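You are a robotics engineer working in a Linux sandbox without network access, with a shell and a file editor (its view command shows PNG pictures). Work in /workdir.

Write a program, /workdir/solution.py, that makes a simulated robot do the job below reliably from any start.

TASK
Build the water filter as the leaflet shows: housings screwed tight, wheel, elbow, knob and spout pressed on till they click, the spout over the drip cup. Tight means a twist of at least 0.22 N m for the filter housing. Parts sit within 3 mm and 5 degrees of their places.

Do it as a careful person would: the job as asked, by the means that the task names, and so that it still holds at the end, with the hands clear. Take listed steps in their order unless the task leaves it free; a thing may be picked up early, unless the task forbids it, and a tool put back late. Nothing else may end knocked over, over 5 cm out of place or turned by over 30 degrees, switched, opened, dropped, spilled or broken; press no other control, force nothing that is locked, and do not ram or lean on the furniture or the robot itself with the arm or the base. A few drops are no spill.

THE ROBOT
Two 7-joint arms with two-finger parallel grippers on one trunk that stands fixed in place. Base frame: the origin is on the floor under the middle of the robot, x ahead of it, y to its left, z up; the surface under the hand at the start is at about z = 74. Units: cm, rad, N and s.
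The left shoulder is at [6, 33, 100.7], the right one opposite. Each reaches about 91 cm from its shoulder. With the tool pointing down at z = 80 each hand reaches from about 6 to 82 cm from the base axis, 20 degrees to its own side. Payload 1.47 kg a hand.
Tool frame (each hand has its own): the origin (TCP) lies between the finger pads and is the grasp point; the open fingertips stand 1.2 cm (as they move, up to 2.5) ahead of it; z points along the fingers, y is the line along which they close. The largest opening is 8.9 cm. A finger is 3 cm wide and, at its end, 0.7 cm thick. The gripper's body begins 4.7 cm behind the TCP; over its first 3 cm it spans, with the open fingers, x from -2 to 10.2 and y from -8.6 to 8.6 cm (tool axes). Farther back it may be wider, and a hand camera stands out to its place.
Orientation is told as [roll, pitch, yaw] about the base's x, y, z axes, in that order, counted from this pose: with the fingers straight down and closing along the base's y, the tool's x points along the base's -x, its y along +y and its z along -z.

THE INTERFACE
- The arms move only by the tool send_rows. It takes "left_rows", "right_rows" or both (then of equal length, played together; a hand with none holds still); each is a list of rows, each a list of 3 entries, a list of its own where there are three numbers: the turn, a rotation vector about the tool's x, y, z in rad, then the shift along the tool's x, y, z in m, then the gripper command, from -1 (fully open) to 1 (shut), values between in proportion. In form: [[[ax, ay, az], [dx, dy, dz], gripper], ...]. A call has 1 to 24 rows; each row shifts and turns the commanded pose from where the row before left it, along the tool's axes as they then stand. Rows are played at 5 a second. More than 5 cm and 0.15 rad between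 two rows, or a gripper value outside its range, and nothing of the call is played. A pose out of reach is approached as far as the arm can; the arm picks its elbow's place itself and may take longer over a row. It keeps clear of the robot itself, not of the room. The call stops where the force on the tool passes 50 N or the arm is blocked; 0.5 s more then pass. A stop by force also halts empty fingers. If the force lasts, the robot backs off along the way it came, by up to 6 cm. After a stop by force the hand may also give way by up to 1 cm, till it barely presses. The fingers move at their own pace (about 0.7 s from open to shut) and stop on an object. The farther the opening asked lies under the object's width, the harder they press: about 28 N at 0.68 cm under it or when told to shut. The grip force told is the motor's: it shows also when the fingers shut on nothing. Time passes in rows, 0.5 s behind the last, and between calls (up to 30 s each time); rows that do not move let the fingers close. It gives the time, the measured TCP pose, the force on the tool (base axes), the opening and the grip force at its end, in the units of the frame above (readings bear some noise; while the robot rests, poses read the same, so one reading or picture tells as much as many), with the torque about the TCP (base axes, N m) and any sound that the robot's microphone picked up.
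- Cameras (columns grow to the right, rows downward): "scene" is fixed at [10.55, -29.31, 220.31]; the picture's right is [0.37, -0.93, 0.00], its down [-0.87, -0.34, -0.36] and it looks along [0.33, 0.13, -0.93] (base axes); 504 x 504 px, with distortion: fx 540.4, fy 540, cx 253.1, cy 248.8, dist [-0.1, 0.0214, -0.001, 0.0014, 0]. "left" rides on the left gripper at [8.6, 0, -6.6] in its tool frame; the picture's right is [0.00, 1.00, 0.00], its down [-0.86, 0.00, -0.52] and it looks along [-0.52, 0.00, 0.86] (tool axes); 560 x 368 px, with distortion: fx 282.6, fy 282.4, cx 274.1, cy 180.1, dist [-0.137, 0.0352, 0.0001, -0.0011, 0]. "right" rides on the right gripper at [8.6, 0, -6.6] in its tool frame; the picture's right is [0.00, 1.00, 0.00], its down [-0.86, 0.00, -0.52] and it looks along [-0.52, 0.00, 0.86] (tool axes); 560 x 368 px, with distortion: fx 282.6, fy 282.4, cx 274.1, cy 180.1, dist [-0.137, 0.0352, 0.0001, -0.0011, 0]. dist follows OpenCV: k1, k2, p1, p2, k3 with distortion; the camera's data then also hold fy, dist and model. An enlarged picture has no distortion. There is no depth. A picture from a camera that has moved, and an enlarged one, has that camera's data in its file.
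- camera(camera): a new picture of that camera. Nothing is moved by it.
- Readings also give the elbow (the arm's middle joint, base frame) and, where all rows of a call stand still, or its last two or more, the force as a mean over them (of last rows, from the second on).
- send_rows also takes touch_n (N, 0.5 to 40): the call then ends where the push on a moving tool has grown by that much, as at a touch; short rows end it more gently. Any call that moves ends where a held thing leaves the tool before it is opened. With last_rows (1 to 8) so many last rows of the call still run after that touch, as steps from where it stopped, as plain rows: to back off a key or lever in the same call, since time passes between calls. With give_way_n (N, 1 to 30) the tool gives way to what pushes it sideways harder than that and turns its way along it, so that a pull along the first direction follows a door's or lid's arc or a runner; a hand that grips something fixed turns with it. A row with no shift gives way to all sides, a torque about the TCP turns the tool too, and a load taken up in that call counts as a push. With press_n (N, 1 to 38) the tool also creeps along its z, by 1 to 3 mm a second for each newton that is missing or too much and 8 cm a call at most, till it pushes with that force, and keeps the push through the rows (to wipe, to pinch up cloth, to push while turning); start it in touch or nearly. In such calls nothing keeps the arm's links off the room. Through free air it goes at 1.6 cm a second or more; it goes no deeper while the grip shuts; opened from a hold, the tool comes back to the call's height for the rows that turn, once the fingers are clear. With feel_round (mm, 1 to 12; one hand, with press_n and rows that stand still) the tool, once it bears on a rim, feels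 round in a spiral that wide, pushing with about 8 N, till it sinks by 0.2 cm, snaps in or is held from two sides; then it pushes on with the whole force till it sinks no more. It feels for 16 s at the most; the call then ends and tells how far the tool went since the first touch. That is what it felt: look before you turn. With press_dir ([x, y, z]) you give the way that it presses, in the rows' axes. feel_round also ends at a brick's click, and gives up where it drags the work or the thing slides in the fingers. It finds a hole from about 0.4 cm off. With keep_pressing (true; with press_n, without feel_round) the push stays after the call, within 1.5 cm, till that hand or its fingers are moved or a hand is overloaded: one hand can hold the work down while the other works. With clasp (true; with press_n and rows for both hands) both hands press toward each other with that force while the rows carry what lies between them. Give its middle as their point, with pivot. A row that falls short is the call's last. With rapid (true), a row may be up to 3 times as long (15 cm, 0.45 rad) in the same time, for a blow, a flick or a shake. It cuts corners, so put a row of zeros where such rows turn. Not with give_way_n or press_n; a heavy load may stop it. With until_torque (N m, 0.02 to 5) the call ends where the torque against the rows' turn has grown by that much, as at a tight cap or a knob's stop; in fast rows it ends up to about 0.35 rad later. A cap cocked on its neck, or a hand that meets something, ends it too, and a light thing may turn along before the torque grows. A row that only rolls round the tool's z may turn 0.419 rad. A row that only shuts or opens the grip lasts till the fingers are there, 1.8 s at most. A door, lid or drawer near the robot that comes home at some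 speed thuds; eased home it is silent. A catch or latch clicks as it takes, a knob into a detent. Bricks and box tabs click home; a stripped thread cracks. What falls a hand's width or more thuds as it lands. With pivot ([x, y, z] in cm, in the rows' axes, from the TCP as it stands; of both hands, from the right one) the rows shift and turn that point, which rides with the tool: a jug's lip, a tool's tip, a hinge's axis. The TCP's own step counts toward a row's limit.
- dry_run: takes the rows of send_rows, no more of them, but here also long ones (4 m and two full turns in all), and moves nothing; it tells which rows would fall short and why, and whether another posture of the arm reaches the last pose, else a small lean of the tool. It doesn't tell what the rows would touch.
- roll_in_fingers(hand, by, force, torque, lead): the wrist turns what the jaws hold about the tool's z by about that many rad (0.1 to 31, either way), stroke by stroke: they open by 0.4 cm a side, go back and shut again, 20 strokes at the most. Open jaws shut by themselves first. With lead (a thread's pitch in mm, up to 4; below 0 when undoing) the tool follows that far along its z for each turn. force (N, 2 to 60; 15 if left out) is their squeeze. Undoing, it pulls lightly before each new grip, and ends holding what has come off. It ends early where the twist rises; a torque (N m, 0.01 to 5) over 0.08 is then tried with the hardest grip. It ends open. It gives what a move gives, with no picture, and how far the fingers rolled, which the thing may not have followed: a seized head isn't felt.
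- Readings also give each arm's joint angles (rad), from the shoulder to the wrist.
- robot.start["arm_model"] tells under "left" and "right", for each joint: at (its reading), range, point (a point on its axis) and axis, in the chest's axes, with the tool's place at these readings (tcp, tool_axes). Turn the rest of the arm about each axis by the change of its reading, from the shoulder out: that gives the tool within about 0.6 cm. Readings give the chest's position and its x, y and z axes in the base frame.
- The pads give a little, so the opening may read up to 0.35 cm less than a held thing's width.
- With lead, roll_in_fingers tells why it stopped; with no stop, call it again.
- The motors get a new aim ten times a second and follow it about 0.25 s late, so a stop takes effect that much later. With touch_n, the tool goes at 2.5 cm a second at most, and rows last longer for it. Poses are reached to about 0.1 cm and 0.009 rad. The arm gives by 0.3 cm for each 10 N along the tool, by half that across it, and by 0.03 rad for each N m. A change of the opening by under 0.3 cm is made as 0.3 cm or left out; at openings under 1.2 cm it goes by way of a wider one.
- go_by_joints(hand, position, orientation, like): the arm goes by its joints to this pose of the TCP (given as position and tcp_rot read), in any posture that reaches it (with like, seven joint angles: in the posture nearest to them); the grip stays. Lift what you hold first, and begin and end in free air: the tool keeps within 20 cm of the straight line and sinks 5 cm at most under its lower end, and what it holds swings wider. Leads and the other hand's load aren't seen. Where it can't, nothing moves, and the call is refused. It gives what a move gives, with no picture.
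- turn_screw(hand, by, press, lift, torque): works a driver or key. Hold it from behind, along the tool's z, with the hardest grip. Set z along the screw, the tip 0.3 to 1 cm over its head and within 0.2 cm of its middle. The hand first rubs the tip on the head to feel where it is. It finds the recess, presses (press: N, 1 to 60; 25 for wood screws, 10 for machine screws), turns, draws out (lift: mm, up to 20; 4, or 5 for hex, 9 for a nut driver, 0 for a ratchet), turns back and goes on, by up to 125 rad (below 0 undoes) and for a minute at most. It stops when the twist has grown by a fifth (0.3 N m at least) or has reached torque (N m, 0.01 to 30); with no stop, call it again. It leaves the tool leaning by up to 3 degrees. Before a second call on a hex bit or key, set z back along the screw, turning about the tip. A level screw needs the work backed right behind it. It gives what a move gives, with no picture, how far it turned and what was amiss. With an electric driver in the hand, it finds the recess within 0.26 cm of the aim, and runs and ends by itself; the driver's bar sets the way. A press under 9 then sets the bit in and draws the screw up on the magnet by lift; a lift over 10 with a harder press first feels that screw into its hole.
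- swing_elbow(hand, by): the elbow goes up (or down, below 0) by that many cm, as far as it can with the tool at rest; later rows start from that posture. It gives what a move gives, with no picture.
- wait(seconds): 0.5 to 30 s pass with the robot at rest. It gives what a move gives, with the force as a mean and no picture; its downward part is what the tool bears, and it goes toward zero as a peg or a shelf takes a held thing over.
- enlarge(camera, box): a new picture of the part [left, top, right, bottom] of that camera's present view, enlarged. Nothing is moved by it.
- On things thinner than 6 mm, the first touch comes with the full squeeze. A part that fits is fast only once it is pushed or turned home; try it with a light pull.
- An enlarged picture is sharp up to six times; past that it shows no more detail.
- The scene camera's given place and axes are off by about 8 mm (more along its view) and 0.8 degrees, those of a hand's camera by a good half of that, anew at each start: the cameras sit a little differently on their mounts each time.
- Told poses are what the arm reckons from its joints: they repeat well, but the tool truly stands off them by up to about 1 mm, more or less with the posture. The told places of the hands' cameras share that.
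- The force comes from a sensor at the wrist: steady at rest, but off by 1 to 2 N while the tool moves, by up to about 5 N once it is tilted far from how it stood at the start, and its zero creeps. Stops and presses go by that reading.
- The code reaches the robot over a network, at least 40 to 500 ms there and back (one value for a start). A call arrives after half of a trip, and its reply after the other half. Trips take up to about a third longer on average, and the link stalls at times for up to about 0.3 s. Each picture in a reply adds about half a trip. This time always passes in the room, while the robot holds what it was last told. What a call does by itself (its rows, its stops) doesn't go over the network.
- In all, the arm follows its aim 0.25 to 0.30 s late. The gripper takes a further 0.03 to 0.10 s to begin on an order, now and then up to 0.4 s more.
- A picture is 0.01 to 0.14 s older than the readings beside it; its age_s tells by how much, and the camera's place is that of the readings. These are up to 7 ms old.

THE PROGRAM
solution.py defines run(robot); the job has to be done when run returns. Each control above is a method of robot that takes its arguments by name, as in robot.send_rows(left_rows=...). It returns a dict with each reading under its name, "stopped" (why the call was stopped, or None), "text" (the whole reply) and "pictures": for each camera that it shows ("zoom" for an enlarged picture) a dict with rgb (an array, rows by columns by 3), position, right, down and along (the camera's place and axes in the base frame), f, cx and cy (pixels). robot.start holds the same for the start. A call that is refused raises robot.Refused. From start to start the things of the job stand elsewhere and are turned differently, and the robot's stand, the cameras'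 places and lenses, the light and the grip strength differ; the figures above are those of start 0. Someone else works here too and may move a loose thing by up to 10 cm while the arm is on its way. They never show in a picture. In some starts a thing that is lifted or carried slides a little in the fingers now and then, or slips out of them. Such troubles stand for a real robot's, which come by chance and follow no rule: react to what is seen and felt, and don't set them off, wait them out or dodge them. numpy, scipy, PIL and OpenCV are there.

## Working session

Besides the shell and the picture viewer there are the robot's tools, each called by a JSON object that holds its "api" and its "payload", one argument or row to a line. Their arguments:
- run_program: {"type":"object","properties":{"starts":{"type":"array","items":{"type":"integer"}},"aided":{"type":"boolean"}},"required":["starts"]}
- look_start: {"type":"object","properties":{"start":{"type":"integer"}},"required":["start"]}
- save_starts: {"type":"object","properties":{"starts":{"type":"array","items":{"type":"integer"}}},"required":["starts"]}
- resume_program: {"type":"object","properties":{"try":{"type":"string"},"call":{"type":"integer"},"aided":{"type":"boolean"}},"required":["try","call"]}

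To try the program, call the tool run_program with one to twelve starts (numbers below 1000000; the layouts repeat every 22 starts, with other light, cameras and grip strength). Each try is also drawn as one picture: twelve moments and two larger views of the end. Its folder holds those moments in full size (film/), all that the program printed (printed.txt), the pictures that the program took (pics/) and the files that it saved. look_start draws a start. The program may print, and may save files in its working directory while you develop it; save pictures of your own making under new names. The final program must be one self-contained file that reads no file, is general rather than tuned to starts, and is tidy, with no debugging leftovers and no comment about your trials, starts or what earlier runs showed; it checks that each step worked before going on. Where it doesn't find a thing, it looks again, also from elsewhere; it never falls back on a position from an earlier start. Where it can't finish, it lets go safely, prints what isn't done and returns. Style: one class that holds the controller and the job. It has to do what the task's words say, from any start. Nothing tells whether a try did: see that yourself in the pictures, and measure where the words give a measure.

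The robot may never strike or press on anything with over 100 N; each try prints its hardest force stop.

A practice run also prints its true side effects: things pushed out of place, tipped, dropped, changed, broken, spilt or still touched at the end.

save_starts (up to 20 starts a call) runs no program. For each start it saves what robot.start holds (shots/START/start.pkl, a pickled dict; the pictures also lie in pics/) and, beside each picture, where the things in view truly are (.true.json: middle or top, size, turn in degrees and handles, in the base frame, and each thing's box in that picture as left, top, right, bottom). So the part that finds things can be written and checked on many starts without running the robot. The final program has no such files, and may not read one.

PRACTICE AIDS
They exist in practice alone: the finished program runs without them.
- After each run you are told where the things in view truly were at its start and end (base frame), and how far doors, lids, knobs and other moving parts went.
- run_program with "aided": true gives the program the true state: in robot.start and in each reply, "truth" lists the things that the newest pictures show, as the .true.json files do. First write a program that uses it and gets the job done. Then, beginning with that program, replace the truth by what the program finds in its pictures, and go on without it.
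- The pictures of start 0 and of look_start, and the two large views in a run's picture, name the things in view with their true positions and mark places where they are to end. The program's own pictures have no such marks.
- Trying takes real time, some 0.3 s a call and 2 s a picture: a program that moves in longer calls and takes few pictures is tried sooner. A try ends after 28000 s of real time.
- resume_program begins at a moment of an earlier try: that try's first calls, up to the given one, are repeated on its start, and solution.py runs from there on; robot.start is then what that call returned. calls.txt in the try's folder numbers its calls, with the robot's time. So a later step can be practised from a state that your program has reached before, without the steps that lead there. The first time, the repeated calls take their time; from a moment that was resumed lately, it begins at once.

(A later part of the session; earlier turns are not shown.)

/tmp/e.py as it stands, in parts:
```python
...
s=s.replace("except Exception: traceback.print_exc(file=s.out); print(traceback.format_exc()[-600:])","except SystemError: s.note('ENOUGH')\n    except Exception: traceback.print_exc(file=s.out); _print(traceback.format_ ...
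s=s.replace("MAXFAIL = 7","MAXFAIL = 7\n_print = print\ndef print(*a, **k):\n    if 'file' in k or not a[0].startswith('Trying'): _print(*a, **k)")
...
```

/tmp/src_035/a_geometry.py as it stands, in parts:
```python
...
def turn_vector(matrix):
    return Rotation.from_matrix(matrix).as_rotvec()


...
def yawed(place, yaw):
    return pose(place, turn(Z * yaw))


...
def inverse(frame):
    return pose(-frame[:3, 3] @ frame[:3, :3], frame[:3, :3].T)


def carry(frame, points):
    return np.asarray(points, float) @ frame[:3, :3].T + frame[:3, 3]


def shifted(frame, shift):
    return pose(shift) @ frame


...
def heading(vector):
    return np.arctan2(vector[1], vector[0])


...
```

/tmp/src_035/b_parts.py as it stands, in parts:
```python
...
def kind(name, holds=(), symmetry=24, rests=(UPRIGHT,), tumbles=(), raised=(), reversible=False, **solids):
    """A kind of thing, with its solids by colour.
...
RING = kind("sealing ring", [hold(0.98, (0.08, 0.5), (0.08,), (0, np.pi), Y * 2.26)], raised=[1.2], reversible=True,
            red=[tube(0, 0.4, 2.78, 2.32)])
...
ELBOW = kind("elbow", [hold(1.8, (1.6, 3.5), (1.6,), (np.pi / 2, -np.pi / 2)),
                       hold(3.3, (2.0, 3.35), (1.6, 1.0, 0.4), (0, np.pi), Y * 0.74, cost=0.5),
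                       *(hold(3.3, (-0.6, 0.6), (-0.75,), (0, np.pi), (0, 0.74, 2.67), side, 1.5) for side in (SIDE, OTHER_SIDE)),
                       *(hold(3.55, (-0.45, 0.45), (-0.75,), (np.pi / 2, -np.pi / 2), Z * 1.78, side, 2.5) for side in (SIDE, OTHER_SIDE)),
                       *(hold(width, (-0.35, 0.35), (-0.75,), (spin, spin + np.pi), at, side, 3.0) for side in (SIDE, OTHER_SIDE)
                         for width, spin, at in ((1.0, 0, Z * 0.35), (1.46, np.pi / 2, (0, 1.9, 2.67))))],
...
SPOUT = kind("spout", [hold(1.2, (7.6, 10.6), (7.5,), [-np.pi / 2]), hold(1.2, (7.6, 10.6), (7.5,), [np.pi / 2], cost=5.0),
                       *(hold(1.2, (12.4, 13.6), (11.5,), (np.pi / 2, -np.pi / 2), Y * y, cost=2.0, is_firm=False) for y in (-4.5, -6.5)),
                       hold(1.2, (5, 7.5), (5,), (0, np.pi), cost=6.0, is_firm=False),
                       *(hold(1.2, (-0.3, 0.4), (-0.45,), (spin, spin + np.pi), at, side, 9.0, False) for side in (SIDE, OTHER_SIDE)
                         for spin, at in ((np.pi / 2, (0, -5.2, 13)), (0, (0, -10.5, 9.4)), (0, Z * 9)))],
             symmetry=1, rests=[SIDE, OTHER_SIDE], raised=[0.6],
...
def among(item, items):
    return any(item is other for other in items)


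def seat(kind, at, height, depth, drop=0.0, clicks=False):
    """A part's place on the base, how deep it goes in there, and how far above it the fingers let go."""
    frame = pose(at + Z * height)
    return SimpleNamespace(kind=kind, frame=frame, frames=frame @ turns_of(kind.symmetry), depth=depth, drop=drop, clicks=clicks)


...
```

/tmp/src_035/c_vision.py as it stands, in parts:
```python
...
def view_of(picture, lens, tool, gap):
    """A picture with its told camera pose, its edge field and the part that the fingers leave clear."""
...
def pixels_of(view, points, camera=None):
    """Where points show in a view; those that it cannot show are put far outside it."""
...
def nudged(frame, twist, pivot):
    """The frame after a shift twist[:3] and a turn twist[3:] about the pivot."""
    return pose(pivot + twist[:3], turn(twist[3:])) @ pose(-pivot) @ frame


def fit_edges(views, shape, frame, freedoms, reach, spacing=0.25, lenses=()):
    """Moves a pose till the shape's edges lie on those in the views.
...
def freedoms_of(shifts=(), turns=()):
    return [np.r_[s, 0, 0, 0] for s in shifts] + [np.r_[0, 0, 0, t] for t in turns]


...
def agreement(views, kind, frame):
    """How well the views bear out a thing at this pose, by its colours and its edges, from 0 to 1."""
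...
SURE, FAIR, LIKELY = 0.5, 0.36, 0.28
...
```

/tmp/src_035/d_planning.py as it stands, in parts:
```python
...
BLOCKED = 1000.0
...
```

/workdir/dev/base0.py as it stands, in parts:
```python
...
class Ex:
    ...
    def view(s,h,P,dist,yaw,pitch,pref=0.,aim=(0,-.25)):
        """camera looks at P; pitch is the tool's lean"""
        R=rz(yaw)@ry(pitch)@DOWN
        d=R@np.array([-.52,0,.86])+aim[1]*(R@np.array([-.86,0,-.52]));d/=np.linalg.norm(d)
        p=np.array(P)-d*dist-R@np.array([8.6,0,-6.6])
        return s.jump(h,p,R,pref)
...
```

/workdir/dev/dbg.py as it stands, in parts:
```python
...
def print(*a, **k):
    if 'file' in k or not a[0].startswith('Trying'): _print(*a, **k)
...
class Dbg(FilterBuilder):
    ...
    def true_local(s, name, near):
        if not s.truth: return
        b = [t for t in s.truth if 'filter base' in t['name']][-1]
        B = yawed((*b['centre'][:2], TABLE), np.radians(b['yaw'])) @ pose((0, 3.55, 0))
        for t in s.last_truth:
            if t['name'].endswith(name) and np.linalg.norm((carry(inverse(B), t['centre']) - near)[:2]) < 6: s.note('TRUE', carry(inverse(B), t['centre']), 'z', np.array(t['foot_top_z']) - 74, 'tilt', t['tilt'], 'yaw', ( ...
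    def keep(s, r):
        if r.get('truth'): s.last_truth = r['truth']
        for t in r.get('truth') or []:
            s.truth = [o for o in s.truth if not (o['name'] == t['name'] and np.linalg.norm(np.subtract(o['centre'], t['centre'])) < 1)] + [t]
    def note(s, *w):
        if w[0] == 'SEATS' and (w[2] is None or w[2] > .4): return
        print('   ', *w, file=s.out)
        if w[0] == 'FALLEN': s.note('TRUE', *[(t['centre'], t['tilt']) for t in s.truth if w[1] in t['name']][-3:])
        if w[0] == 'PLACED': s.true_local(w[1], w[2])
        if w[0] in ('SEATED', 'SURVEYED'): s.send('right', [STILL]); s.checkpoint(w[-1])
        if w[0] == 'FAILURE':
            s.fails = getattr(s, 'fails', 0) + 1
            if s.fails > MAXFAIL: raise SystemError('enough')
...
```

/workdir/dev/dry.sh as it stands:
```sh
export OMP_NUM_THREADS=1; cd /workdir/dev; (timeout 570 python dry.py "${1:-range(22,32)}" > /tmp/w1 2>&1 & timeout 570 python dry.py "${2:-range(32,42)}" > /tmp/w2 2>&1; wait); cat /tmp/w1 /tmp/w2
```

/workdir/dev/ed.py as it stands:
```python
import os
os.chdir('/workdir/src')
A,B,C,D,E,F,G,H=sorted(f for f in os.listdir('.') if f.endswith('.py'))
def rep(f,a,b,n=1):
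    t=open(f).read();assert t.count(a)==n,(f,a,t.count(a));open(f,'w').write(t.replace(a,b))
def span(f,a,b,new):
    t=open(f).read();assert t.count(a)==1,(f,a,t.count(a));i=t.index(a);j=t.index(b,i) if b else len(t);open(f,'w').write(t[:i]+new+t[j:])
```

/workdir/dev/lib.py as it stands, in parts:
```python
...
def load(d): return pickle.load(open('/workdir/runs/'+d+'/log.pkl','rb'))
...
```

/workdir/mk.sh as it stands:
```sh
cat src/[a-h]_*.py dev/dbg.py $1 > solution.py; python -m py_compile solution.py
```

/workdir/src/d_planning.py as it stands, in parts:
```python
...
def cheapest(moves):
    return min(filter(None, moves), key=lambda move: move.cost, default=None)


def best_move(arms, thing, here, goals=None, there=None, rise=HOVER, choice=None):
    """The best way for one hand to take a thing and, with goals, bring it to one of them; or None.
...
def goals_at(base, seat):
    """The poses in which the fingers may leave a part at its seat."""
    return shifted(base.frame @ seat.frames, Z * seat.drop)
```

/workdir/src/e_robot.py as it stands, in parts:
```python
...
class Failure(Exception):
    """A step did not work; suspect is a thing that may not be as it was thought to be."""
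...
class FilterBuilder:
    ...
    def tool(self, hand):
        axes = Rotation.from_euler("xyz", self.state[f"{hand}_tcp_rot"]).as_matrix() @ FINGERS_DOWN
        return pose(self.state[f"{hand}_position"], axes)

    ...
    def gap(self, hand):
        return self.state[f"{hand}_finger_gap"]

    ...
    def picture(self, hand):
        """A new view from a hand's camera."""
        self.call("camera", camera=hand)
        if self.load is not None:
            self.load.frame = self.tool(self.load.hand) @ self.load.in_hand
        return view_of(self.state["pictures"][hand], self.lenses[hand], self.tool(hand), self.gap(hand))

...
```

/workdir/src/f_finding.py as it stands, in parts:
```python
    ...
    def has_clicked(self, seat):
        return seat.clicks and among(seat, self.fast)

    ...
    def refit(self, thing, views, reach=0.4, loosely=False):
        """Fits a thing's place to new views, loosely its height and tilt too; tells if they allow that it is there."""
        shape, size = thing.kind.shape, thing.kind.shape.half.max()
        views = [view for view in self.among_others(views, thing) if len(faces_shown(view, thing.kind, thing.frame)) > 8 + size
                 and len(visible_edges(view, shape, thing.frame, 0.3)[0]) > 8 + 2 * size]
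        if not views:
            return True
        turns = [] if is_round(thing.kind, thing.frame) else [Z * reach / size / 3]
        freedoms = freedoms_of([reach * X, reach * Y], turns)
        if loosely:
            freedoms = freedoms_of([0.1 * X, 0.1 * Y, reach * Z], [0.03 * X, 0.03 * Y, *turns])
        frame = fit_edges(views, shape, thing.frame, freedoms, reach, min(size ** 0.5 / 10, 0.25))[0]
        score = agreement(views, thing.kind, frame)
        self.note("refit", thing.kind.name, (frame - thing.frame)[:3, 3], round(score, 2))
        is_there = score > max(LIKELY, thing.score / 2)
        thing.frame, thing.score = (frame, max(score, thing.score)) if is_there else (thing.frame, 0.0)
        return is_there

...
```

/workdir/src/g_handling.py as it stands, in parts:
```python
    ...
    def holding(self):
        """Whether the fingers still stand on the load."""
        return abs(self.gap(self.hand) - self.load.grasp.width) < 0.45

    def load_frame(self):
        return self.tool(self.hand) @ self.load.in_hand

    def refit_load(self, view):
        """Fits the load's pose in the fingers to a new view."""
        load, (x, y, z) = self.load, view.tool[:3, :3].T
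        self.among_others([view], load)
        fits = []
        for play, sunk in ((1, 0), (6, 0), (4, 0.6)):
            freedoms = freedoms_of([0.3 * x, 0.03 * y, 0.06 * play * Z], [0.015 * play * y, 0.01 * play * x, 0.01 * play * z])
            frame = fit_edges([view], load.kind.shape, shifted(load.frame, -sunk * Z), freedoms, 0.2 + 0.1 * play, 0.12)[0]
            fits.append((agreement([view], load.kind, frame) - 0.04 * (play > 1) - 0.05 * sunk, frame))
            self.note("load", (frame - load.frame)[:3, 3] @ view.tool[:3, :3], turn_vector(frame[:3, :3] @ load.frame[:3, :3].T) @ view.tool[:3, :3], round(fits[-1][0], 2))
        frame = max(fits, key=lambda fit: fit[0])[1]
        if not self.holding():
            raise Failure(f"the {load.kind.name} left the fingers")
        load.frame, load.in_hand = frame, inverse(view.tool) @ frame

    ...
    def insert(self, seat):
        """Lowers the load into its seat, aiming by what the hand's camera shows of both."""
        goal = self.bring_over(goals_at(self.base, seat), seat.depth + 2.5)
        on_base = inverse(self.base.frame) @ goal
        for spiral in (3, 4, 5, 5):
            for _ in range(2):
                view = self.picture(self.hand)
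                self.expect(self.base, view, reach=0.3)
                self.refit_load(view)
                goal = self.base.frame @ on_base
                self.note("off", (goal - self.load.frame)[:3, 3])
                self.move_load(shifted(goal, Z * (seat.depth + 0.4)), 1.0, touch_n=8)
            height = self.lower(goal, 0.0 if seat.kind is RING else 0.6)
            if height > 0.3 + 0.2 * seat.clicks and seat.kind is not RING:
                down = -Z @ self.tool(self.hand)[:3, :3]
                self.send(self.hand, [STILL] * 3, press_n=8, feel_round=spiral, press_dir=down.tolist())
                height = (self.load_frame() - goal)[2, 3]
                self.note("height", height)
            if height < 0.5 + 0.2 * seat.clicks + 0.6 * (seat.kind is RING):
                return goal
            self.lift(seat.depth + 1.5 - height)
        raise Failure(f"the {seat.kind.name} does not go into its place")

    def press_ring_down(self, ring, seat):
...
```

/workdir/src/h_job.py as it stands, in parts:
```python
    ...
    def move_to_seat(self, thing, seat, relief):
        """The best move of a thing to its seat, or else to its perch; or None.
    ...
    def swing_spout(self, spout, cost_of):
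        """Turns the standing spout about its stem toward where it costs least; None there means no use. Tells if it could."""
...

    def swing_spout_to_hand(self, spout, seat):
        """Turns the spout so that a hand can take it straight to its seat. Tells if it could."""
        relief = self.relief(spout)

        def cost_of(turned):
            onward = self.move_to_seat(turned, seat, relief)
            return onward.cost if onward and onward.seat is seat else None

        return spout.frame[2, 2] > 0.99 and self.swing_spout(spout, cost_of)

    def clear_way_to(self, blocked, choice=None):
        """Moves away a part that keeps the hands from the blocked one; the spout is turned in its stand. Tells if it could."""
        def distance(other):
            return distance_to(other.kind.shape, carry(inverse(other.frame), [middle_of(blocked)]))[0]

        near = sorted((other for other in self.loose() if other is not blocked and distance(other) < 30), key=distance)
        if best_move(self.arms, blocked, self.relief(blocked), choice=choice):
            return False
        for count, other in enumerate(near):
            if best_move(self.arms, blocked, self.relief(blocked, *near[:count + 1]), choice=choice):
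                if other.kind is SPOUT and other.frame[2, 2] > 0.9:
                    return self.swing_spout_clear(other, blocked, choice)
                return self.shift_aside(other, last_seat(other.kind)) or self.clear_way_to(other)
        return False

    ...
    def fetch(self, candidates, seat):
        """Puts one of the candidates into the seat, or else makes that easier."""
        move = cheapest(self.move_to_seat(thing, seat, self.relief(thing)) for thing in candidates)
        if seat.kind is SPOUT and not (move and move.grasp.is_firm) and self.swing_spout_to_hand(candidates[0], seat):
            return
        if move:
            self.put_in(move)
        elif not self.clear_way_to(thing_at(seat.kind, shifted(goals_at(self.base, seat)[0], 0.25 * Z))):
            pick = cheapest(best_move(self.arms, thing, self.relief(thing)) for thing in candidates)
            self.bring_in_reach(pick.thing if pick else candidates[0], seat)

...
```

```bash
cd /workdir; for r in 034_start22 034_start24 034_start28 034_start40 034_start41 035_start26 035_start27 035_start30 035_start31 035_start32 035_start33; do echo == $r; awk '/TAKE spout [lr]/{f=1} f&&/TAKE|refit spout \[|    load|    off|PLACED|height|FAIL/{print}' runs/$r/out.txt | awk '/    load/{s=s" "$NF; n++; if(n%3==0){s=s" |"}; next} {if(s){print "  load"s; s=""}; print}' | cut -c1-110 | sed 's/^ *//' | tr '\n' ';' | cut -c1-900; echo; done
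```

```text
== 034_start22
TAKE spout right cost 7.3 lean 15 w 1.2 [ 71.51 -54.56  74.6 ];refit spout [-0.04 -0.29  0.  ] 0.65;load 0.21 0.19 0.37 |;off [ 0.08 -0.11 -4.07];load 0.39 0.38 0.32 |;off [ 0.07 -0.02 -2.28];height [ 0.09  0.12 -0.39];refit spout [-0.03 -0.2  -0.09] 0.65;PLACED spout [13.78  1.95  2.81] tilt 1.0 yaw -1.3 0.65;

== 034_start24
TAKE spout right cost 2.2 lean 0 w 1.2 [ 71.46 -42.44  74.6 ];refit spout [-0.08 -0.13  0.  ] 0.85;refit spout [-0.06 -0.01  0.  ] 0.77;TAKE elbow right cost 7.9 lean 30 w 4.4 [ 77.66 -41.04  74.89];load 0.45 0.37 0.3 |;height [-0.04  0.04  0.01];TAKE elbow right cost 10.4 lean 15 w 3.3 [41.51 -0.74 74.89];load 0.53 0.52 0.42 |;off [-0.01 -0.02 -4.09];load 0.41 0.47 0.34 |;off [-0.08  0.14 -1.68];height [ 0.01 -0.01  0.22];PLACED elbow [-2.52  0.55 14.28] tilt 0.3 yaw 2.8 0.52;TAKE elbow left cost 2.5 lean 15 w 3.3 [66.44 -0.46 88.28];load 0.69 0.68 0.65 |;off [ 0.06 -0.12 -4.11];load 0.64 0.62 0.59 |;off [ 0.1  -0.02 -1.61];height [-0.01  0.02  1.33];height 0.2082596061475641;PLACED elbow [-16.24   0.63   3.02] tilt 0.5 yaw -2.3 0.68;TAKE wheel left cost 0.5 lean 0 w 3.2 [ 47.23 -18.68  74.  ];load 0.34 0.31 0.31 |;off [-0.08  0.04 -3.77];load 0.36 0.32 0.07 |;off [ 0.02 -0.01 -1.31];he

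== 034_start28
TAKE spout right cost 2.4 lean 15 w 1.2 [ 71.38 -42.41  74.6 ];refit spout [-0.01  0.03  0.  ] 0.77;refit spout [-0.03 -0.09  0.  ] 0.9;TAKE elbow right cost 8.8 lean 0 w 3.7 [ 78.03 -34.78  74.89];load 0.43 0.41 0.41 |;height [ 0.09  0.03 -0.04];TAKE elbow left cost 10.8 lean 60 w 3.3 [46.19  1.07 74.89];load 0.7 0.67 0.6 |;off [-0.05 -0.18 -3.99];load 0.58 0.58 0.44 |;off [-0.04 -0.03 -1.67];height [0.01 0.   0.13];PLACED elbow [-2.52  0.64 14.21] tilt 0.4 yaw 153.0 0.67;TAKE elbow left cost 2.8 lean 15 w 3.3 [65.46 -1.07 88.21];load 0.7 0.67 0.05 |;off [ 0.04  0.09 -4.  ];load 0.63 0.61 0.57 |;off [-0.09  0.   -1.79];height [ 0.02 -0.    0.16];PLACED elbow [-16.25   0.61   3.02] tilt 0.2 yaw -2.8 0.68;TAKE wheel left cost 0.2 lean 0 w 3.2 [49.11 -6.62 74.  ];load 0.75 0.75 0.68 |;off [ 0.07  0.14 -3.69];load 0.75 0.75 0.7 |;off [-0.09 -0.01 -1.45];height [ 0.02 -0.04  0.16];PLACED whe

== 034_start40
TAKE spout right cost 6.6 lean 15 w 1.2 [ 71.72 -52.57  74.6 ];refit spout [-0.15 -0.2   0.  ] 0.79;load 0.46 0.48 0.42 |;off [ 0.27 -0.08 -4.76];load 0.44 0.34 0.36 |;off [ 0.   -0.   -2.35];height [ 0.02 -0.01  1.76];height 0.32666872283655835;refit spout [ 0.03 -0.05 -0.02] 0.68;PLACED spout [13.64  2.03  2.88] tilt 0.1 yaw -0.5 0.68;

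== 034_start41
TAKE spout right cost 2.2 lean 0 w 1.2 [ 71.34 -42.82  74.6 ];refit spout [ 0.03 -0.14  0.  ] 0.79;refit spout [ 0.13 -0.12  0.  ] 0.83;TAKE elbow right cost 6.1 lean 15 w 1.46 [ 81.61 -28.28  74.89];load 0.7 0.7 0.51 |;height [ 0.06  0.05 -0.01];TAKE elbow left cost 10.8 lean 60 w 3.3 [46.05  1.22 74.89];load 0.71 0.68 0.64 |;off [-0.09 -0.47 -3.96];load 0.61 0.57 0.57 |;off [ 0.11  0.1  -1.62];height [ 0.01 -0.01  0.25];PLACED elbow [-2.5   0.63 14.37] tilt 0.4 yaw 152.6 0.69;TAKE elbow left cost 6.0 lean 15 w 3.3 [65.46 -1.25 88.37];load 0.74 0.76 0.74 |;off [ 0.01  0.19 -3.98];load 0.71 0.68 0.61 |;off [-0.01 -0.02 -1.73];height [0.03 0.09 1.44];height 0.30322091885868474;PLACED elbow [-16.26   0.63   3.03] tilt 0.3 yaw -2.3 0.74;TAKE wheel right cost 0.1 lean 0 w 3.2 [ 45.41 -30.11  74.  ];load 0.68 0.7 0.62 |;off [-0.08  0.08 -3.72];load 0.73 0.74 0.69 |;off [-0.02  0.08 -1.47];hei

== 035_start26
TAKE spout right cost 2.2 lean 0 w 1.2 [ 71.46 -42.39  74.6 ];refit spout [-0.09 -0.27  0.  ] 0.81;refit spout [ 0.1  -0.01  0.  ] 0.79;TAKE elbow right cost 9.0 lean 0 w 3.3 [ 78.22 -36.16  74.89];load 0.52 0.48 0.51 |;height [ 0.05 -0.02 -0.03];TAKE elbow right cost 10.4 lean 15 w 3.3 [46.36 -0.63 74.89];load 0.44 0.43 0.39 |;off [ 0.01 -0.05 -3.91];load 0.37 0.42 0.29 |;off [-0.06  0.18 -1.7 ];height [ 0.02 -0.03  0.18];PLACED elbow [-2.47  0.51 14.24] tilt 0.3 yaw 4.9 0.53;TAKE elbow left cost 2.5 lean 15 w 3.3 [66.54 -0.63 88.24];load 0.67 0.65 0.65 |;off [ 0.01  0.01 -4.13];load 0.62 0.63 0.09 |;off [ 0.    0.02 -1.66];height [0.03 0.02 0.16];PLACED elbow [-16.23   0.64   3.01] tilt 0.2 yaw -2.5 0.64;TAKE wheel right cost 9.4 lean 30 w 3.2 [ 78.02 -42.78  74.  ];load 0.91 0.87 0.82 |;off [-0.    0.04 -3.45];load 0.87 0.85 0.81 |;off [ 0.03 -0.01 -1.34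];height [0.06 0.02 0.08];PLACE

== 035_start27
TAKE spout right cost 2.4 lean 0 w 1.2 [ 72.05 -39.32  74.6 ];refit spout [ 0.03 -0.31  0.  ] 0.77;refit spout [-0.15 -0.18  0.  ] 0.82;TAKE elbow right cost 10.2 lean 30 w 4.5 [ 63.91 -48.27  74.89];load 0.57 0.61 0.17 |;height [-0.03  0.08  0.25];TAKE elbow left cost 9.0 lean 0 w 3.3 [43.77  7.15 74.89];load 0.58 0.57 0.56 |;off [-0.01  0.02 -3.82];load 0.58 0.47 0.46 |;off [ 0.03 -0.   -1.7 ];height [ 0.01  0.02 -0.13];PLACED elbow [-2.53  0.61 14.02] tilt 0.5 yaw 44.4 0.57;TAKE elbow right cost 2.2 lean 15 w 3.3 [50.2  -3.53 88.02];load 0.64 0.57 0.55 |;off [ 0.24 -0.09 -4.1 ];load 0.62 0.58 0.18 |;off [-0.07  0.05 -1.73];height [-0.06  0.07  1.28];height -0.2215653228993233;PLACED elbow [-16.24   0.66   3.03] tilt 0.6 yaw -2.2 0.67;TAKE wheel left cost 1.4 lean 15 w 3.2 [ 64.4  -14.99  74.  ];load 0.61 0.59 0.57 |;off [ 0.06  0.   -3.68];load 0.56 0.5 0.52 |;off [-0.01 -0.02 -1.36];

== 035_start30
TAKE spout right cost 2.8 lean 15 w 1.2 [ 70.2  -42.77  74.6 ];refit spout [ 0.16 -0.08  0.  ] 0.81;refit spout [0.05 0.1  0.  ] 0.9;TAKE spout right cost 3.2 lean 30 w 1.2 [ 70.36 -42.66  74.6 ];refit spout [-0.03 -0.02  0.  ] 0.91;refit spout [ 0.11 -0.16  0.  ] 0.88;TAKE drip cup right cost 14.8 lean 60 w 5.82 [ 91.77 -31.7   74.  ];load 0.75 0.8 0.66 |;off [ 0.29  0.1  -3.35];load 0.89 0.85 0.82 |;off [-0.15  0.11 -1.17];height [ 0.09  0.07 -0.04];PLACED drip cup [13.66 -8.4   0.73] tilt 1.0 yaw -105.0 0.9;TAKE drip grid right cost 0.5 lean 0 w 5.1 [ 46.65 -20.84  74.  ];load 0.79 0.77 0.73 |;off [ 0.11  0.11 -4.57];load 0.8 0.75 0.59 |;off [-0.    0.03 -2.21];height [0.1  0.04 0.05];PLACED drip grid [13.7  -8.4   1.21] tilt 0.8 yaw 75.0 0.95;TAKE spout right cost 7.6 lean 15 w 1.2 [ 70.5  -42.75  74.57];refit spout [-0.12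 -0.06  0.  ] 0.78;load 0.7 0.69 0.68 |;off [ 0.02 -0.29 -4.68

== 035_start31
TAKE spout right cost 6.5 lean 15 w 1.2 [ 69.68 -43.85  74.6 ];refit spout [ 0.01 -0.03  0.  ] 0.67;load 0.13 0.04 0.16 |;off [ 0.17  0.08 -4.09];load 0.18 0.14 -0.06 |;off [ 0.03  0.1  -2.24];height [0.02 0.04 1.23];height -0.4169218972439239;refit spout [-0.01 -0.08 -0.24] 0.48;PLACED spout [13.67  2.    2.66] tilt 0.1 yaw -1.2 0.5;

== 035_start32
TAKE spout right cost 6.7 lean 15 w 1.2 [ 69.68 -44.07  74.6 ];refit spout [0.07 0.14 0.  ] 0.58;load 0.38 0.36 0.21 |;off [-0.09 -0.01 -4.67];load 0.29 0.36 0.23 |;off [ 0.27  0.01 -2.28];height [-0.06  0.    1.79];height 1.7073496257142295;load 0.32 0.54 0.41 |;off [ 0.03  0.17 -2.96];load 0.65 0.8 0.82 |;off [-0.09  0.   -1.71];height [-0.04  0.05  1.08];height -0.6536474422697864;FAILURE the spout did not click;load 0.24 0.34 0.42 |;height [-0.07  0.07 -0.81];refit spout [-0.15 -0.05  0.  ] 0.19;refit spout [ 0.4  -0.16  0.  ] 0.16;TAKE spout right cost 12.9 lean 22 w 1.2 [ 70.39 -48.46  78.54];refit spout [0.02 0.11 0.  ] 0.7;FAILURE the fingers did not close on the spout;TAKE spout right cost 11.0 lean 15 w 1.2 [ 70.28 -48.33  78.78];refit spout [-0.03 -0.08  0.  ] 0.72;load 0.7 0.81 0.69 |;height [-0.02  0.07  0.  ];refit spout [-0.04  0.1   0.  ] 0.56;TAKE spout left cost 16.4 le

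== 035_start33
TAKE spout right cost 6.0 lean 15 w 1.2 [ 71.36 -47.39  74.6 ];refit spout [ 0.01 -0.19  0.  ] 0.69;load 0.51 0.55 0.41 |;off [ 0.03 -0.17 -4.62];load 0.62 0.52 0.35 |;off [-0.    0.02 -2.34];height [-0.05  0.01  0.16];refit spout [-0.01  0.19 -0.28] 0.75;PLACED spout [13.78  1.99  2.62] tilt 1.3 yaw -0.1 0.75;
```

```bash
cd /workdir/dev && cat > e61.py <<'EOF'
from ed import *
# C
span(H,'''    def swing_spout_to_hand''','''    def clear_way_to''','''    def swing_spout_to_hand(self, spout, seat):
        """Turns the spout so that a hand can take it straight to its seat, best with its foot in sight. Tells if it did."""
        relief, goals = self.relief(spout), shifted(goals_at(self.base, seat), 0.25 * Z)
        firm = [grasp for grasp in SPOUT.grasps if grasp.is_firm]

        def cost_of(turned):
            onward = best_move(self.arms, turned, relief, goals, relief, seat.depth + 2.5, choice)
            return onward.cost if onward and onward.cost < limit else None

        for choice, limit in (([grasp for grasp in firm if grasp.tool[1, 0] > 0.2], 6), (firm, BLOCKED)):
            if spout.frame[2, 2] < 0.99 or cost_of(spout) is not None:
                break
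            if self.swing_spout(spout, cost_of):
                return True
        return False

''')
rep(H,'''        move = cheapest(self.move_to_seat(thing, seat, self.relief(thing)) for thing in candidates)
        if seat.kind is SPOUT and not (move and move.grasp.is_firm) and self.swing_spout_to_hand(candidates[0], seat):
            return
''','''        if seat.kind is SPOUT and not self.has_clicked(seat) and self.swing_spout_to_hand(candidates[0], seat):
            return
        move = cheapest(self.move_to_seat(thing, seat, self.relief(thing)) for thing in candidates)
''')
# E
span(G,'''        fits = []
        for play, sunk''','''        if not self.holding():
            raise Failure(f"the {load.kind.name} left the fingers")
        load.frame, load.in_hand''','''
        def fitted(start, play, handicap):
            freedoms = freedoms_of([0.3 * x, 0.03 * y, 0.06 * play * Z], [0.015 * play * y, 0.01 * play * x, 0.01 * play * z])
            frame = fit_edges([view], load.kind.shape, start, freedoms, 0.2 + 0.1 * play, 0.12)[0]
            self.note("load", (frame - load.frame)[:3, 3] @ view.tool[:3, :3], turn_vector(frame[:3, :3] @ load.frame[:3, :3].T) @ view.tool[:3, :3], round(agreement([view], load.kind, frame) - handicap, 2))
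            return agreement([view], load.kind, frame) - handicap, frame

        fits = [fitted(load.frame, 1, 0), fitted(load.frame, 6, 0.04), fitted(shifted(load.frame, -0.6 * Z), 4, 0.07)]
        if max(score for score, _ in fits) < FAIR:
            fits += [fitted(nudged(load.frame, np.r_[0, 0, 0, angle * y], view.tool[:3, 3]), 2, 0.15) for angle in (-0.2, -0.1, 0.1, 0.2)]
        frame = max(fits, key=lambda fit: fit[0])[1]
''')
rep(G,'''                height = (self.load_frame() - goal)[2, 3]
                self.note("height", height)
            if height < 0.5 + 0.2 * seat.clicks + 0.6 * (seat.kind is RING):
                return goal
''','''                height = (self.load_frame() - goal)[2, 3]
                self.note("height", height)
                if seat.kind is SPOUT and not self.has_clicked(seat) and not self.foot_is_at(goal):
                    height = max(height, 0.7)
            if height < 0.5 + 0.2 * seat.clicks + 0.6 * (seat.kind is RING):
                return goal
''') if 0 else None
# G2
rep(F,'''        frame = fit_edges(views, shape, thing.frame, freedoms, reach, min(size ** 0.5 / 10, 0.25))[0]
        score = agreement(views, thing.kind, frame)
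''','''        swings = (0, -0.13, 0.13, -0.3, 0.3) if thing.kind in (ELBOW, SPOUT) and thing.frame[2, 2] > 0.9 else (0,)
        frames = [fit_edges(views, shape, thing.frame @ yawed((0, 0, 0), swing), freedoms, reach, min(size ** 0.5 / 10, 0.25))[0]
                  for swing in swings]
        scores = [agreement(views, thing.kind, frame) - 0.05 * (swing != 0) for frame, swing in zip(frames, swings)]
        frame, score = frames[np.argmax(scores)], max(scores)
        if len(swings) > 1: self.note("swings", np.array(scores), np.degrees([heading((inverse(thing.frame) @ f)[:, 0]) for f in frames]))
''')
rep(F,'''thing.kind in (ELBOW, SPOUT) and''','''among(thing.kind, (ELBOW, SPOUT)) and''')
os.chdir('/workdir/dev')
rep('dbg.py','''        if w[0] == 'PLACED': s.true_local(w[1], w[2])
''','''        if w[0] == 'PLACED' and w[1] in ('elbow', 'spout') or w[0] == 'off' and s.load.kind.name in ('elbow', 'spout'): s.true_yaw(s.load or [t for t in s.things if t.kind.name == w[1]][0])
        elif w[0] == 'PLACED': s.true_local(w[1], w[2])
''')
rep('dbg.py','''    def keep(s, r):''','''    def true_yaw(s, t):
        if not s.truth: return
        v = view_of(s.state['pictures'][s.hand], s.lenses[s.hand], s.tool(s.hand), s.gap(s.hand))
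        u, w = pixels_of(v, carry(t.frame, [[0, 0, 2.4]]))[0].clip((20, 20), (540, 348))
        r = s.robot.enlarge(camera=s.hand, box=[int(u - 18), int(w - 18), int(u + 18), int(w + 18)]); s.n += 1
        b = [o for o in s.truth if 'filter base' in o['name']][-1]
        for o in r.get('truth') or []:
            if o['name'].endswith(t.kind.name): s.note('TRUEYAW', t.kind.name, 'true', o['yaw'], 'mine %.1f' % np.degrees(heading(t.frame[:, 0])), 'base', b['yaw'], 'mine %.1f' % np.degrees(heading(s.base.frame[:, 0])), 'tilt', o['tilt'], o['centre'], o.get('handles'))
    def keep(s, r):''')
EOF
python e61.py; cd ..; python - <<'EOF'
import pickle
L=pickle.load(open('/workdir/runs/035_start31/log.pkl','rb'))
for t in L['truth']:
    if t['name'].endswith(('elbow','spout','base')):print(t)
EOF
```

```text
{'name': 'water filter base', 'centre': [60.7, -3.5, 76.4], 'size': [36.0, 16.6, 4.8], 'yaw': -92.0, 'tilt': 0, 'foot_top_z': [74.0, 78.8]}
```

```bash
cd /workdir/dev && cat > e62.py <<'EOF'
from ed import *
rep(G,'''                height = (self.load_frame() - goal)[2, 3]
                self.note("height", height)
            if height < 0.5 + 0.2 * seat.clicks + 0.6 * (seat.kind is RING):
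                return goal
''','''                if seat.kind is SPOUT and not self.has_clicked(seat):
                    self.refit_load(self.picture(self.hand))
                height = (self.load_frame() - goal)[2, 3]
                self.note("height", height)
            is_astray = seat.kind is SPOUT and np.linalg.norm((self.load_frame() - goal)[:2, 3]) > 0.7
            if self.has_clicked(seat) or height < 0.5 + 0.2 * seat.clicks + 0.6 * (seat.kind is RING) and not is_astray:
                return goal
''')
EOF
python e62.py; cd ..; sh mk.sh dev/x0.py; cat dev/off.py | head -20; sh dev/dry.sh
```

```text
import sys,os,glob,gzip,pickle
sys.path.insert(0,'/workdir/dev')
from lib import *
for f in ('e_robot','f_finding','g_handling','h_job'): pass
exec(compile(''.join(open(f).read() for f in sorted(glob.glob('/workdir/src/[e-h]_*.py'))),'cls','exec'))
def restore(run,tag=-1):
    d=glob.glob('/workdir/runs/'+run+'*')[-1];ls=[l for l in open(d+'/out.txt') if 'CHECKPOINT' in l]
    l=ls[tag] if isinstance(tag,int) else [l for l in ls if tag in l][-1]
    t=float(l.split(' t ')[1].split()[0]);fs=[f for f in glob.glob('/workdir/ck/*.gz') if abs(float(f[:-3].split('_')[-1])-t)<.51]
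    f=l.split()[-1] if l.split()[-1].endswith('.gz') else max(fs,key=os.path.getmtime)
    class U(pickle.Unpickler):
        def persistent_load(p,k): return eval(k)
    class R: start=pickle.load(open('/workdir/shots/0/start.pkl','rb'))
    s=FilterBuilder(R);vars(s).update(U(gzip.open(f)).load());s.base.kind=built(s.filled);s.note=print
    return s
def show(s,out='/workdir/v/a.png'):
    r=s.relief()[200:540,100:640,0][::-1,::-1]-74
    cv2.imwrite(out,cv2.resize(cv2.applyColorMap(np.uint8(np.sqrt(r.clip(0,25))*51),cv2.COLORMAP_TURBO),None,fx=1.6,fy=1.6,interpolation=0))
22 16s [8, 21] barL3/45>(39,4,t0) cartL2/45 housL3/60 housR4/60 housL7/33 elboR11/15 elboL3/30 gridR2/30>(44,0,t0) spouR7/15
23 23s [11, 21] barR2/15>(46,2,t0) ringL0/0>(38,18,t0) housL3/60 housL7/30 elboR3/0>(46,-1,t90) elboR10/15 elboL3/15 wheeR6/15 WEAKspouR2/0TURN60 spouR2/15
24 28s [12, 21] barL2/30>(45,2,t0) housL3/60 housL5/15>(37,-12,t90) housL3/60 WEAKspouR2/0TURN60 ROUGHelboR8/30>(41,-1,t90) elboR10/15 elboL2/15 gridR1/15>(44,-0,t0) spouR2/15
25 16s [12, 21] barR1/15>(45,4,t0) elboR10/15 elboL2/15 gridR2/15>(44,-0,t0) WEAKspouR2/0TURN-68 spouR1/15
26 26s [11, 21] barL2/30>(54,3,t0) housL3/60 housL3/60 WEAKspouR2/0TURN60 elboR9/0>(46,-1,t90) elboR10/15 elboL2/15 wheeR9/30 spouR2/15
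27 26s [24, 21] housR3/45 housL6/33 spouR1/15TURN-30 elboR15/15 elboR2/15 spouR1/15TURN68 gridR2/15>(45,10,t0) spouR1/15
28 27s [12, 21] barL1/15>(39,-13,t0) housL2/60 housL8/33>(50,2,t90) housR2/60 WEAKspouR2/0TURN60 ROUGHelboR9/0>(46,1,t90) elboL11/60 elboL3/15 cupR12/30 gridR1/15>(44,0,t0) spouR2/15
29 20s [11, 21] barL2/30>(44,-1,t0) ringL0/0>(52,11,t0) cartL2/45 capR4/45 housL3/60 housL9/30 WEAKspouR2/15TURN68 elboR11/45 elboL2/15 spouR1/15
30 19s [24, 21] housL3/45 elboR10/0 elboL2/15 WEAKspouR2/15TURN68 WEAKspouR3/15TURN15 cupR11/45 WEAKspouR4/30TURN-22 spouR2/15
31 21s [12, 21] housL7/33>(39,3,t90) housL3/60 elboR10/15 elboL2/15 spouR6/15
32 25s [24, 21] WEAKspouR2/0TURN22 capR4/60 housL3/60 housL6/30 elboR9/0 elboL5/0 WEAKspouR3/0TURN-98 spouR10/15
33 17s [24, 21] housL3/45 housL3/45 housL6/30>(43,-5,t90) housL3/60 elboL9/0 elboR2/15 WEAKspouR2/0TURN68 spouR2/15
34 29s [23, 21] WEAKspouR2/0TURN60 capR5/60 housR2/60 housL6/30 elboR3/15>(46,10,t90) elboL9/0 elboR8/0 spouR2/15
35 25s [12, 21] barL2/15>(52,-0,t0) housL3/45 housL7/30 elboR14/15>(45,6,t90) elboR10/15 elboL2/15 spouR6/15
36 29s [12, 21] barL2/15>(44,-0,t0) knobL2/15>(52,0,t0) capR4/45 housR3/60 housL7/33 elboR4/15>(46,2,t90) elboR10/15 elboL2/15 spouR7/15
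37 33s [12, 21] elboR11/30>(43,-1,t90) cartL3/45 elboR10/15 elboL2/15 WEAKspouR2/0TURN60 spouR2/15
38 34s [12, 21] barR1/0>(44,-1,t0) housL2/60 housL3/60 housL6/15 elboR3/0>(46,2,t90) elboR10/15 elboL2/15 WEAKspouR3/0TURN-75 WEAKspouR12/30TURN-53 collR17/45 gridR3/30>(44,-0,t0) spouR2/15
39 28s [11, 21] housL9/30 housL6/15>(48,4,t90) housL2/60 elboR10/15 elboL3/15 WEAKspouR2/15TURN68 WEAKspouR3/15TURN15 ROUGHwheeR10/15>(44,1,t0) WEAKspouR5/45TURN-23 spouR3/15
40 14s [9, 21] cartL3/45 capR9/60 housR3/60 housL3/60 housL9/15 ROUGHelboR5/0>(42,-1,t90) elboR10/15 elboL3/30 WEAKspouR2/0TURN60 spouR2/15
41 42s [12, 21] barL1/15>(46,-6,t0) capR3/45 housL6/47>(48,7,t90) housL3/60 WEAKspouR2/15TURN68 elboR6/15>(46,2,t90) elboR10/15 elboL2/15 WEAKspouR2/15TURN-68 WEAKspouR2/15TURN68 gridR1/15>(44,0,t0) spouR3/15
```

```bash
cd /workdir; for r in 035_start31 034_start40 034_start22 035_start33 035_start32; do echo == $r; awk '/TAKE spout right cost [67]/{f=1} f{print} f&&/PLACED spout|FAILURE/{exit}' runs/$r/out.txt | grep -v -e ' pic ' -e route -e go_b -e 'refit base' | sed 's/ M \[[^]]*\]//; s/^ *//; s/ send r//' | cut -c1-200 | grep -e load -e off -e height -e feel -e snap -e PLACED; done
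```

```text
== 035_start31
load [-0.05 -0.01 -0.  ] [0. 0. 0.] 0.13
load [-0.13 -0.04  0.05] [ 0.   -0.01 -0.  ] 0.04
load [ 0.23 -0.05  0.55] [0.   0.01 0.  ] 0.16
off [ 0.17  0.08 -4.09]
load [ 0.02 -0.02 -0.  ] [0. 0. 0.] 0.18
load [ 0.14 -0.01 -0.06] [ 0.    0.02 -0.  ] 0.14
load [0.2  0.09 0.57] [-0.01  0.   -0.01] -0.06
off [ 0.03  0.1  -2.24]
height [0.02 0.04 1.23]
541 {'press_n': 8, 'feel_round': 3} p [ 65.08 -17.22  87.4 ] F [-0.6  0.2  2. ] g 1.19 26.0 the right tool went since the first touch: [-0.44, 0.07, -1.67] stopped in row 3 (right hand): it sank and b
height -0.4169218972439239
543 {'press_n': 22} p [ 65.35 -17.35  87.19] F [-8.3 -5.5 22. ] g 1.19 25.9 heard: snap heard: snap
PLACED spout [13.67  2.    2.66] tilt 0.1 yaw -1.2 0.5
== 034_start40
load [-0.12  0.05 -0.01] [-0. -0.  0.] 0.46
load [-0.09  0.04 -0.11] [-0.   -0.   -0.01] 0.48
load [-0.32  0.07  0.46] [-0.01 -0.04 -0.  ] 0.42
off [ 0.27 -0.08 -4.76]
load [ 0.02  0.03 -0.  ] [-0.  0. -0.] 0.44
load [-0.04  0.02 -0.04] [-0. -0.  0.] 0.34
load [-0.26  0.02  0.49] [-0.   -0.03 -0.  ] 0.36
off [ 0.   -0.   -2.35]
height [ 0.02 -0.01  1.76]
517 {'press_n': 8, 'feel_round': 3} p [ 66.91 -27.14  87.41] F [-0.6  0.   0.9] g 1.2 28.1 the right tool went since the first touch: [0.15, -0.04, -1.48] stopped in row 3 (right hand): it sank and be
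height 0.32666872283655835
519 {'press_n': 22} p [ 66.99 -27.14  87.18] F [-10.1  -2.7  20.8] g 1.2 28.0 heard: snap heard: snap
PLACED spout [13.64  2.03  2.88] tilt 0.1 yaw -0.5 0.68
== 034_start22
load [ 0.09  0.01 -0.  ] [-0.  0. -0.] 0.21
load [ 0.21 -0.08 -0.07] [ 0.01  0.02 -0.  ] 0.19
load [0.19 0.12 0.57] [-0.01  0.   -0.01] 0.37
off [ 0.08 -0.11 -4.07]
load [ 0.06  0.04 -0.  ] [-0.  0. -0.] 0.39
load [-0.01  0.08  0.  ] [-0.01 -0.   -0.01] 0.38
load [0.16 0.21 0.54] [-0.02  0.   -0.01] 0.32
off [ 0.07 -0.02 -2.28]
height [ 0.09  0.12 -0.39]
616 {'press_n': 22} p [ 68.57 -27.28  87.24] F [-3.   0.5 22. ] g 1.2 27.7 heard: snap heard: snap
PLACED spout [13.78  1.95  2.81] tilt 1.0 yaw -1.3 0.65
== 035_start33
load [ 0.01 -0.02  0.01] [ 0. -0.  0.] 0.51
load [-0.06 -0.06  0.03] [ 0.01 -0.01 -0.01] 0.55
load [0.1  0.02 0.62] [-0.   -0.01 -0.01] 0.41
off [ 0.03 -0.17 -4.62]
load [ 0.01 -0.02  0.  ] [ 0. -0.  0.] 0.62
load [-0.08 -0.02  0.03] [ 0.   -0.01 -0.01] 0.52
load [0.03 0.07 0.51] [-0.01 -0.01 -0.  ] 0.35
off [-0.    0.02 -2.34]
height [-0.05  0.01  0.16]
591 {'press_n': 16} p [55.86  4.7  87.23] F [-7.9 -4.2 14.9] g 1.2 28.0 heard: snap heard: snap
PLACED spout [13.78  1.99  2.62] tilt 1.3 yaw -0.1 0.75
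== 035_start32
load [ 0.02 -0.02 -0.  ] [ 0. -0.  0.] 0.38
load [ 0.   -0.18 -0.  ] [0.02 0.   0.  ] 0.36
load [ 0.15 -0.12  0.58] [ 0.01 -0.    0.  ] 0.21
off [-0.09 -0.01 -4.67]
load [-0.02 -0.02  0.  ] [ 0. -0.  0.] 0.29
load [ 0.08 -0.18  0.01] [0.02 0.01 0.  ] 0.36
load [ 0.19 -0.15  0.57] [0.01 0.   0.  ] 0.23
off [ 0.27  0.01 -2.28]
height [-0.06  0.    1.79]
511 {'press_n': 8, 'feel_round': 3} p [36.31 -4.3  89.05] F [-1.8  0.   8.9] g 1.21 27.8 the right tool went since the first touch: [-0.08, 0.13, -0.1]
height 1.7073496257142295
load [ 0.04  0.03 -0.  ] [-0.  0. -0.] 0.32
load [-0.32  0.28  0.13] [-0.03 -0.03 -0.02] 0.54
load [0.05 0.24 0.62] [-0.02 -0.01 -0.02] 0.41
off [ 0.03  0.17 -2.96]
load [-0.13  0.    0.01] [-0. -0. -0.] 0.65
load [-0.23  0.04  0.08] [-0.   -0.02  0.  ] 0.8
load [0.17 0.   0.58] [-0.  0.  0.] 0.82
off [-0.09  0.   -1.71]
height [-0.04  0.05  1.08]
518 {'press_n': 8, 'feel_round': 4} p [36.93 -4.73 87.32] F [-2.2  0.6  1.2] g 1.21 27.9 the right tool went since the first touch: [0.43, -0.45, -1.74] stopped in row 3 (right hand): it sank and bear
height -0.6536474422697864
```

```bash
cd /workdir/dev && cat > e63.py <<'EOF'
from ed import *
rep(G,'''        frame = max(fits, key=lambda fit: fit[0])[1]
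''','''        frame = max((LIKELY, fits[0][1]), *fits, key=lambda fit: fit[0])[1]
''')
EOF
python e63.py; cd ..; sh mk.sh dev/x0.py; rm -f ck/*; rm -rf /tmp/src_036; cp -r src /tmp/src_036
```

```text
(no output)
```

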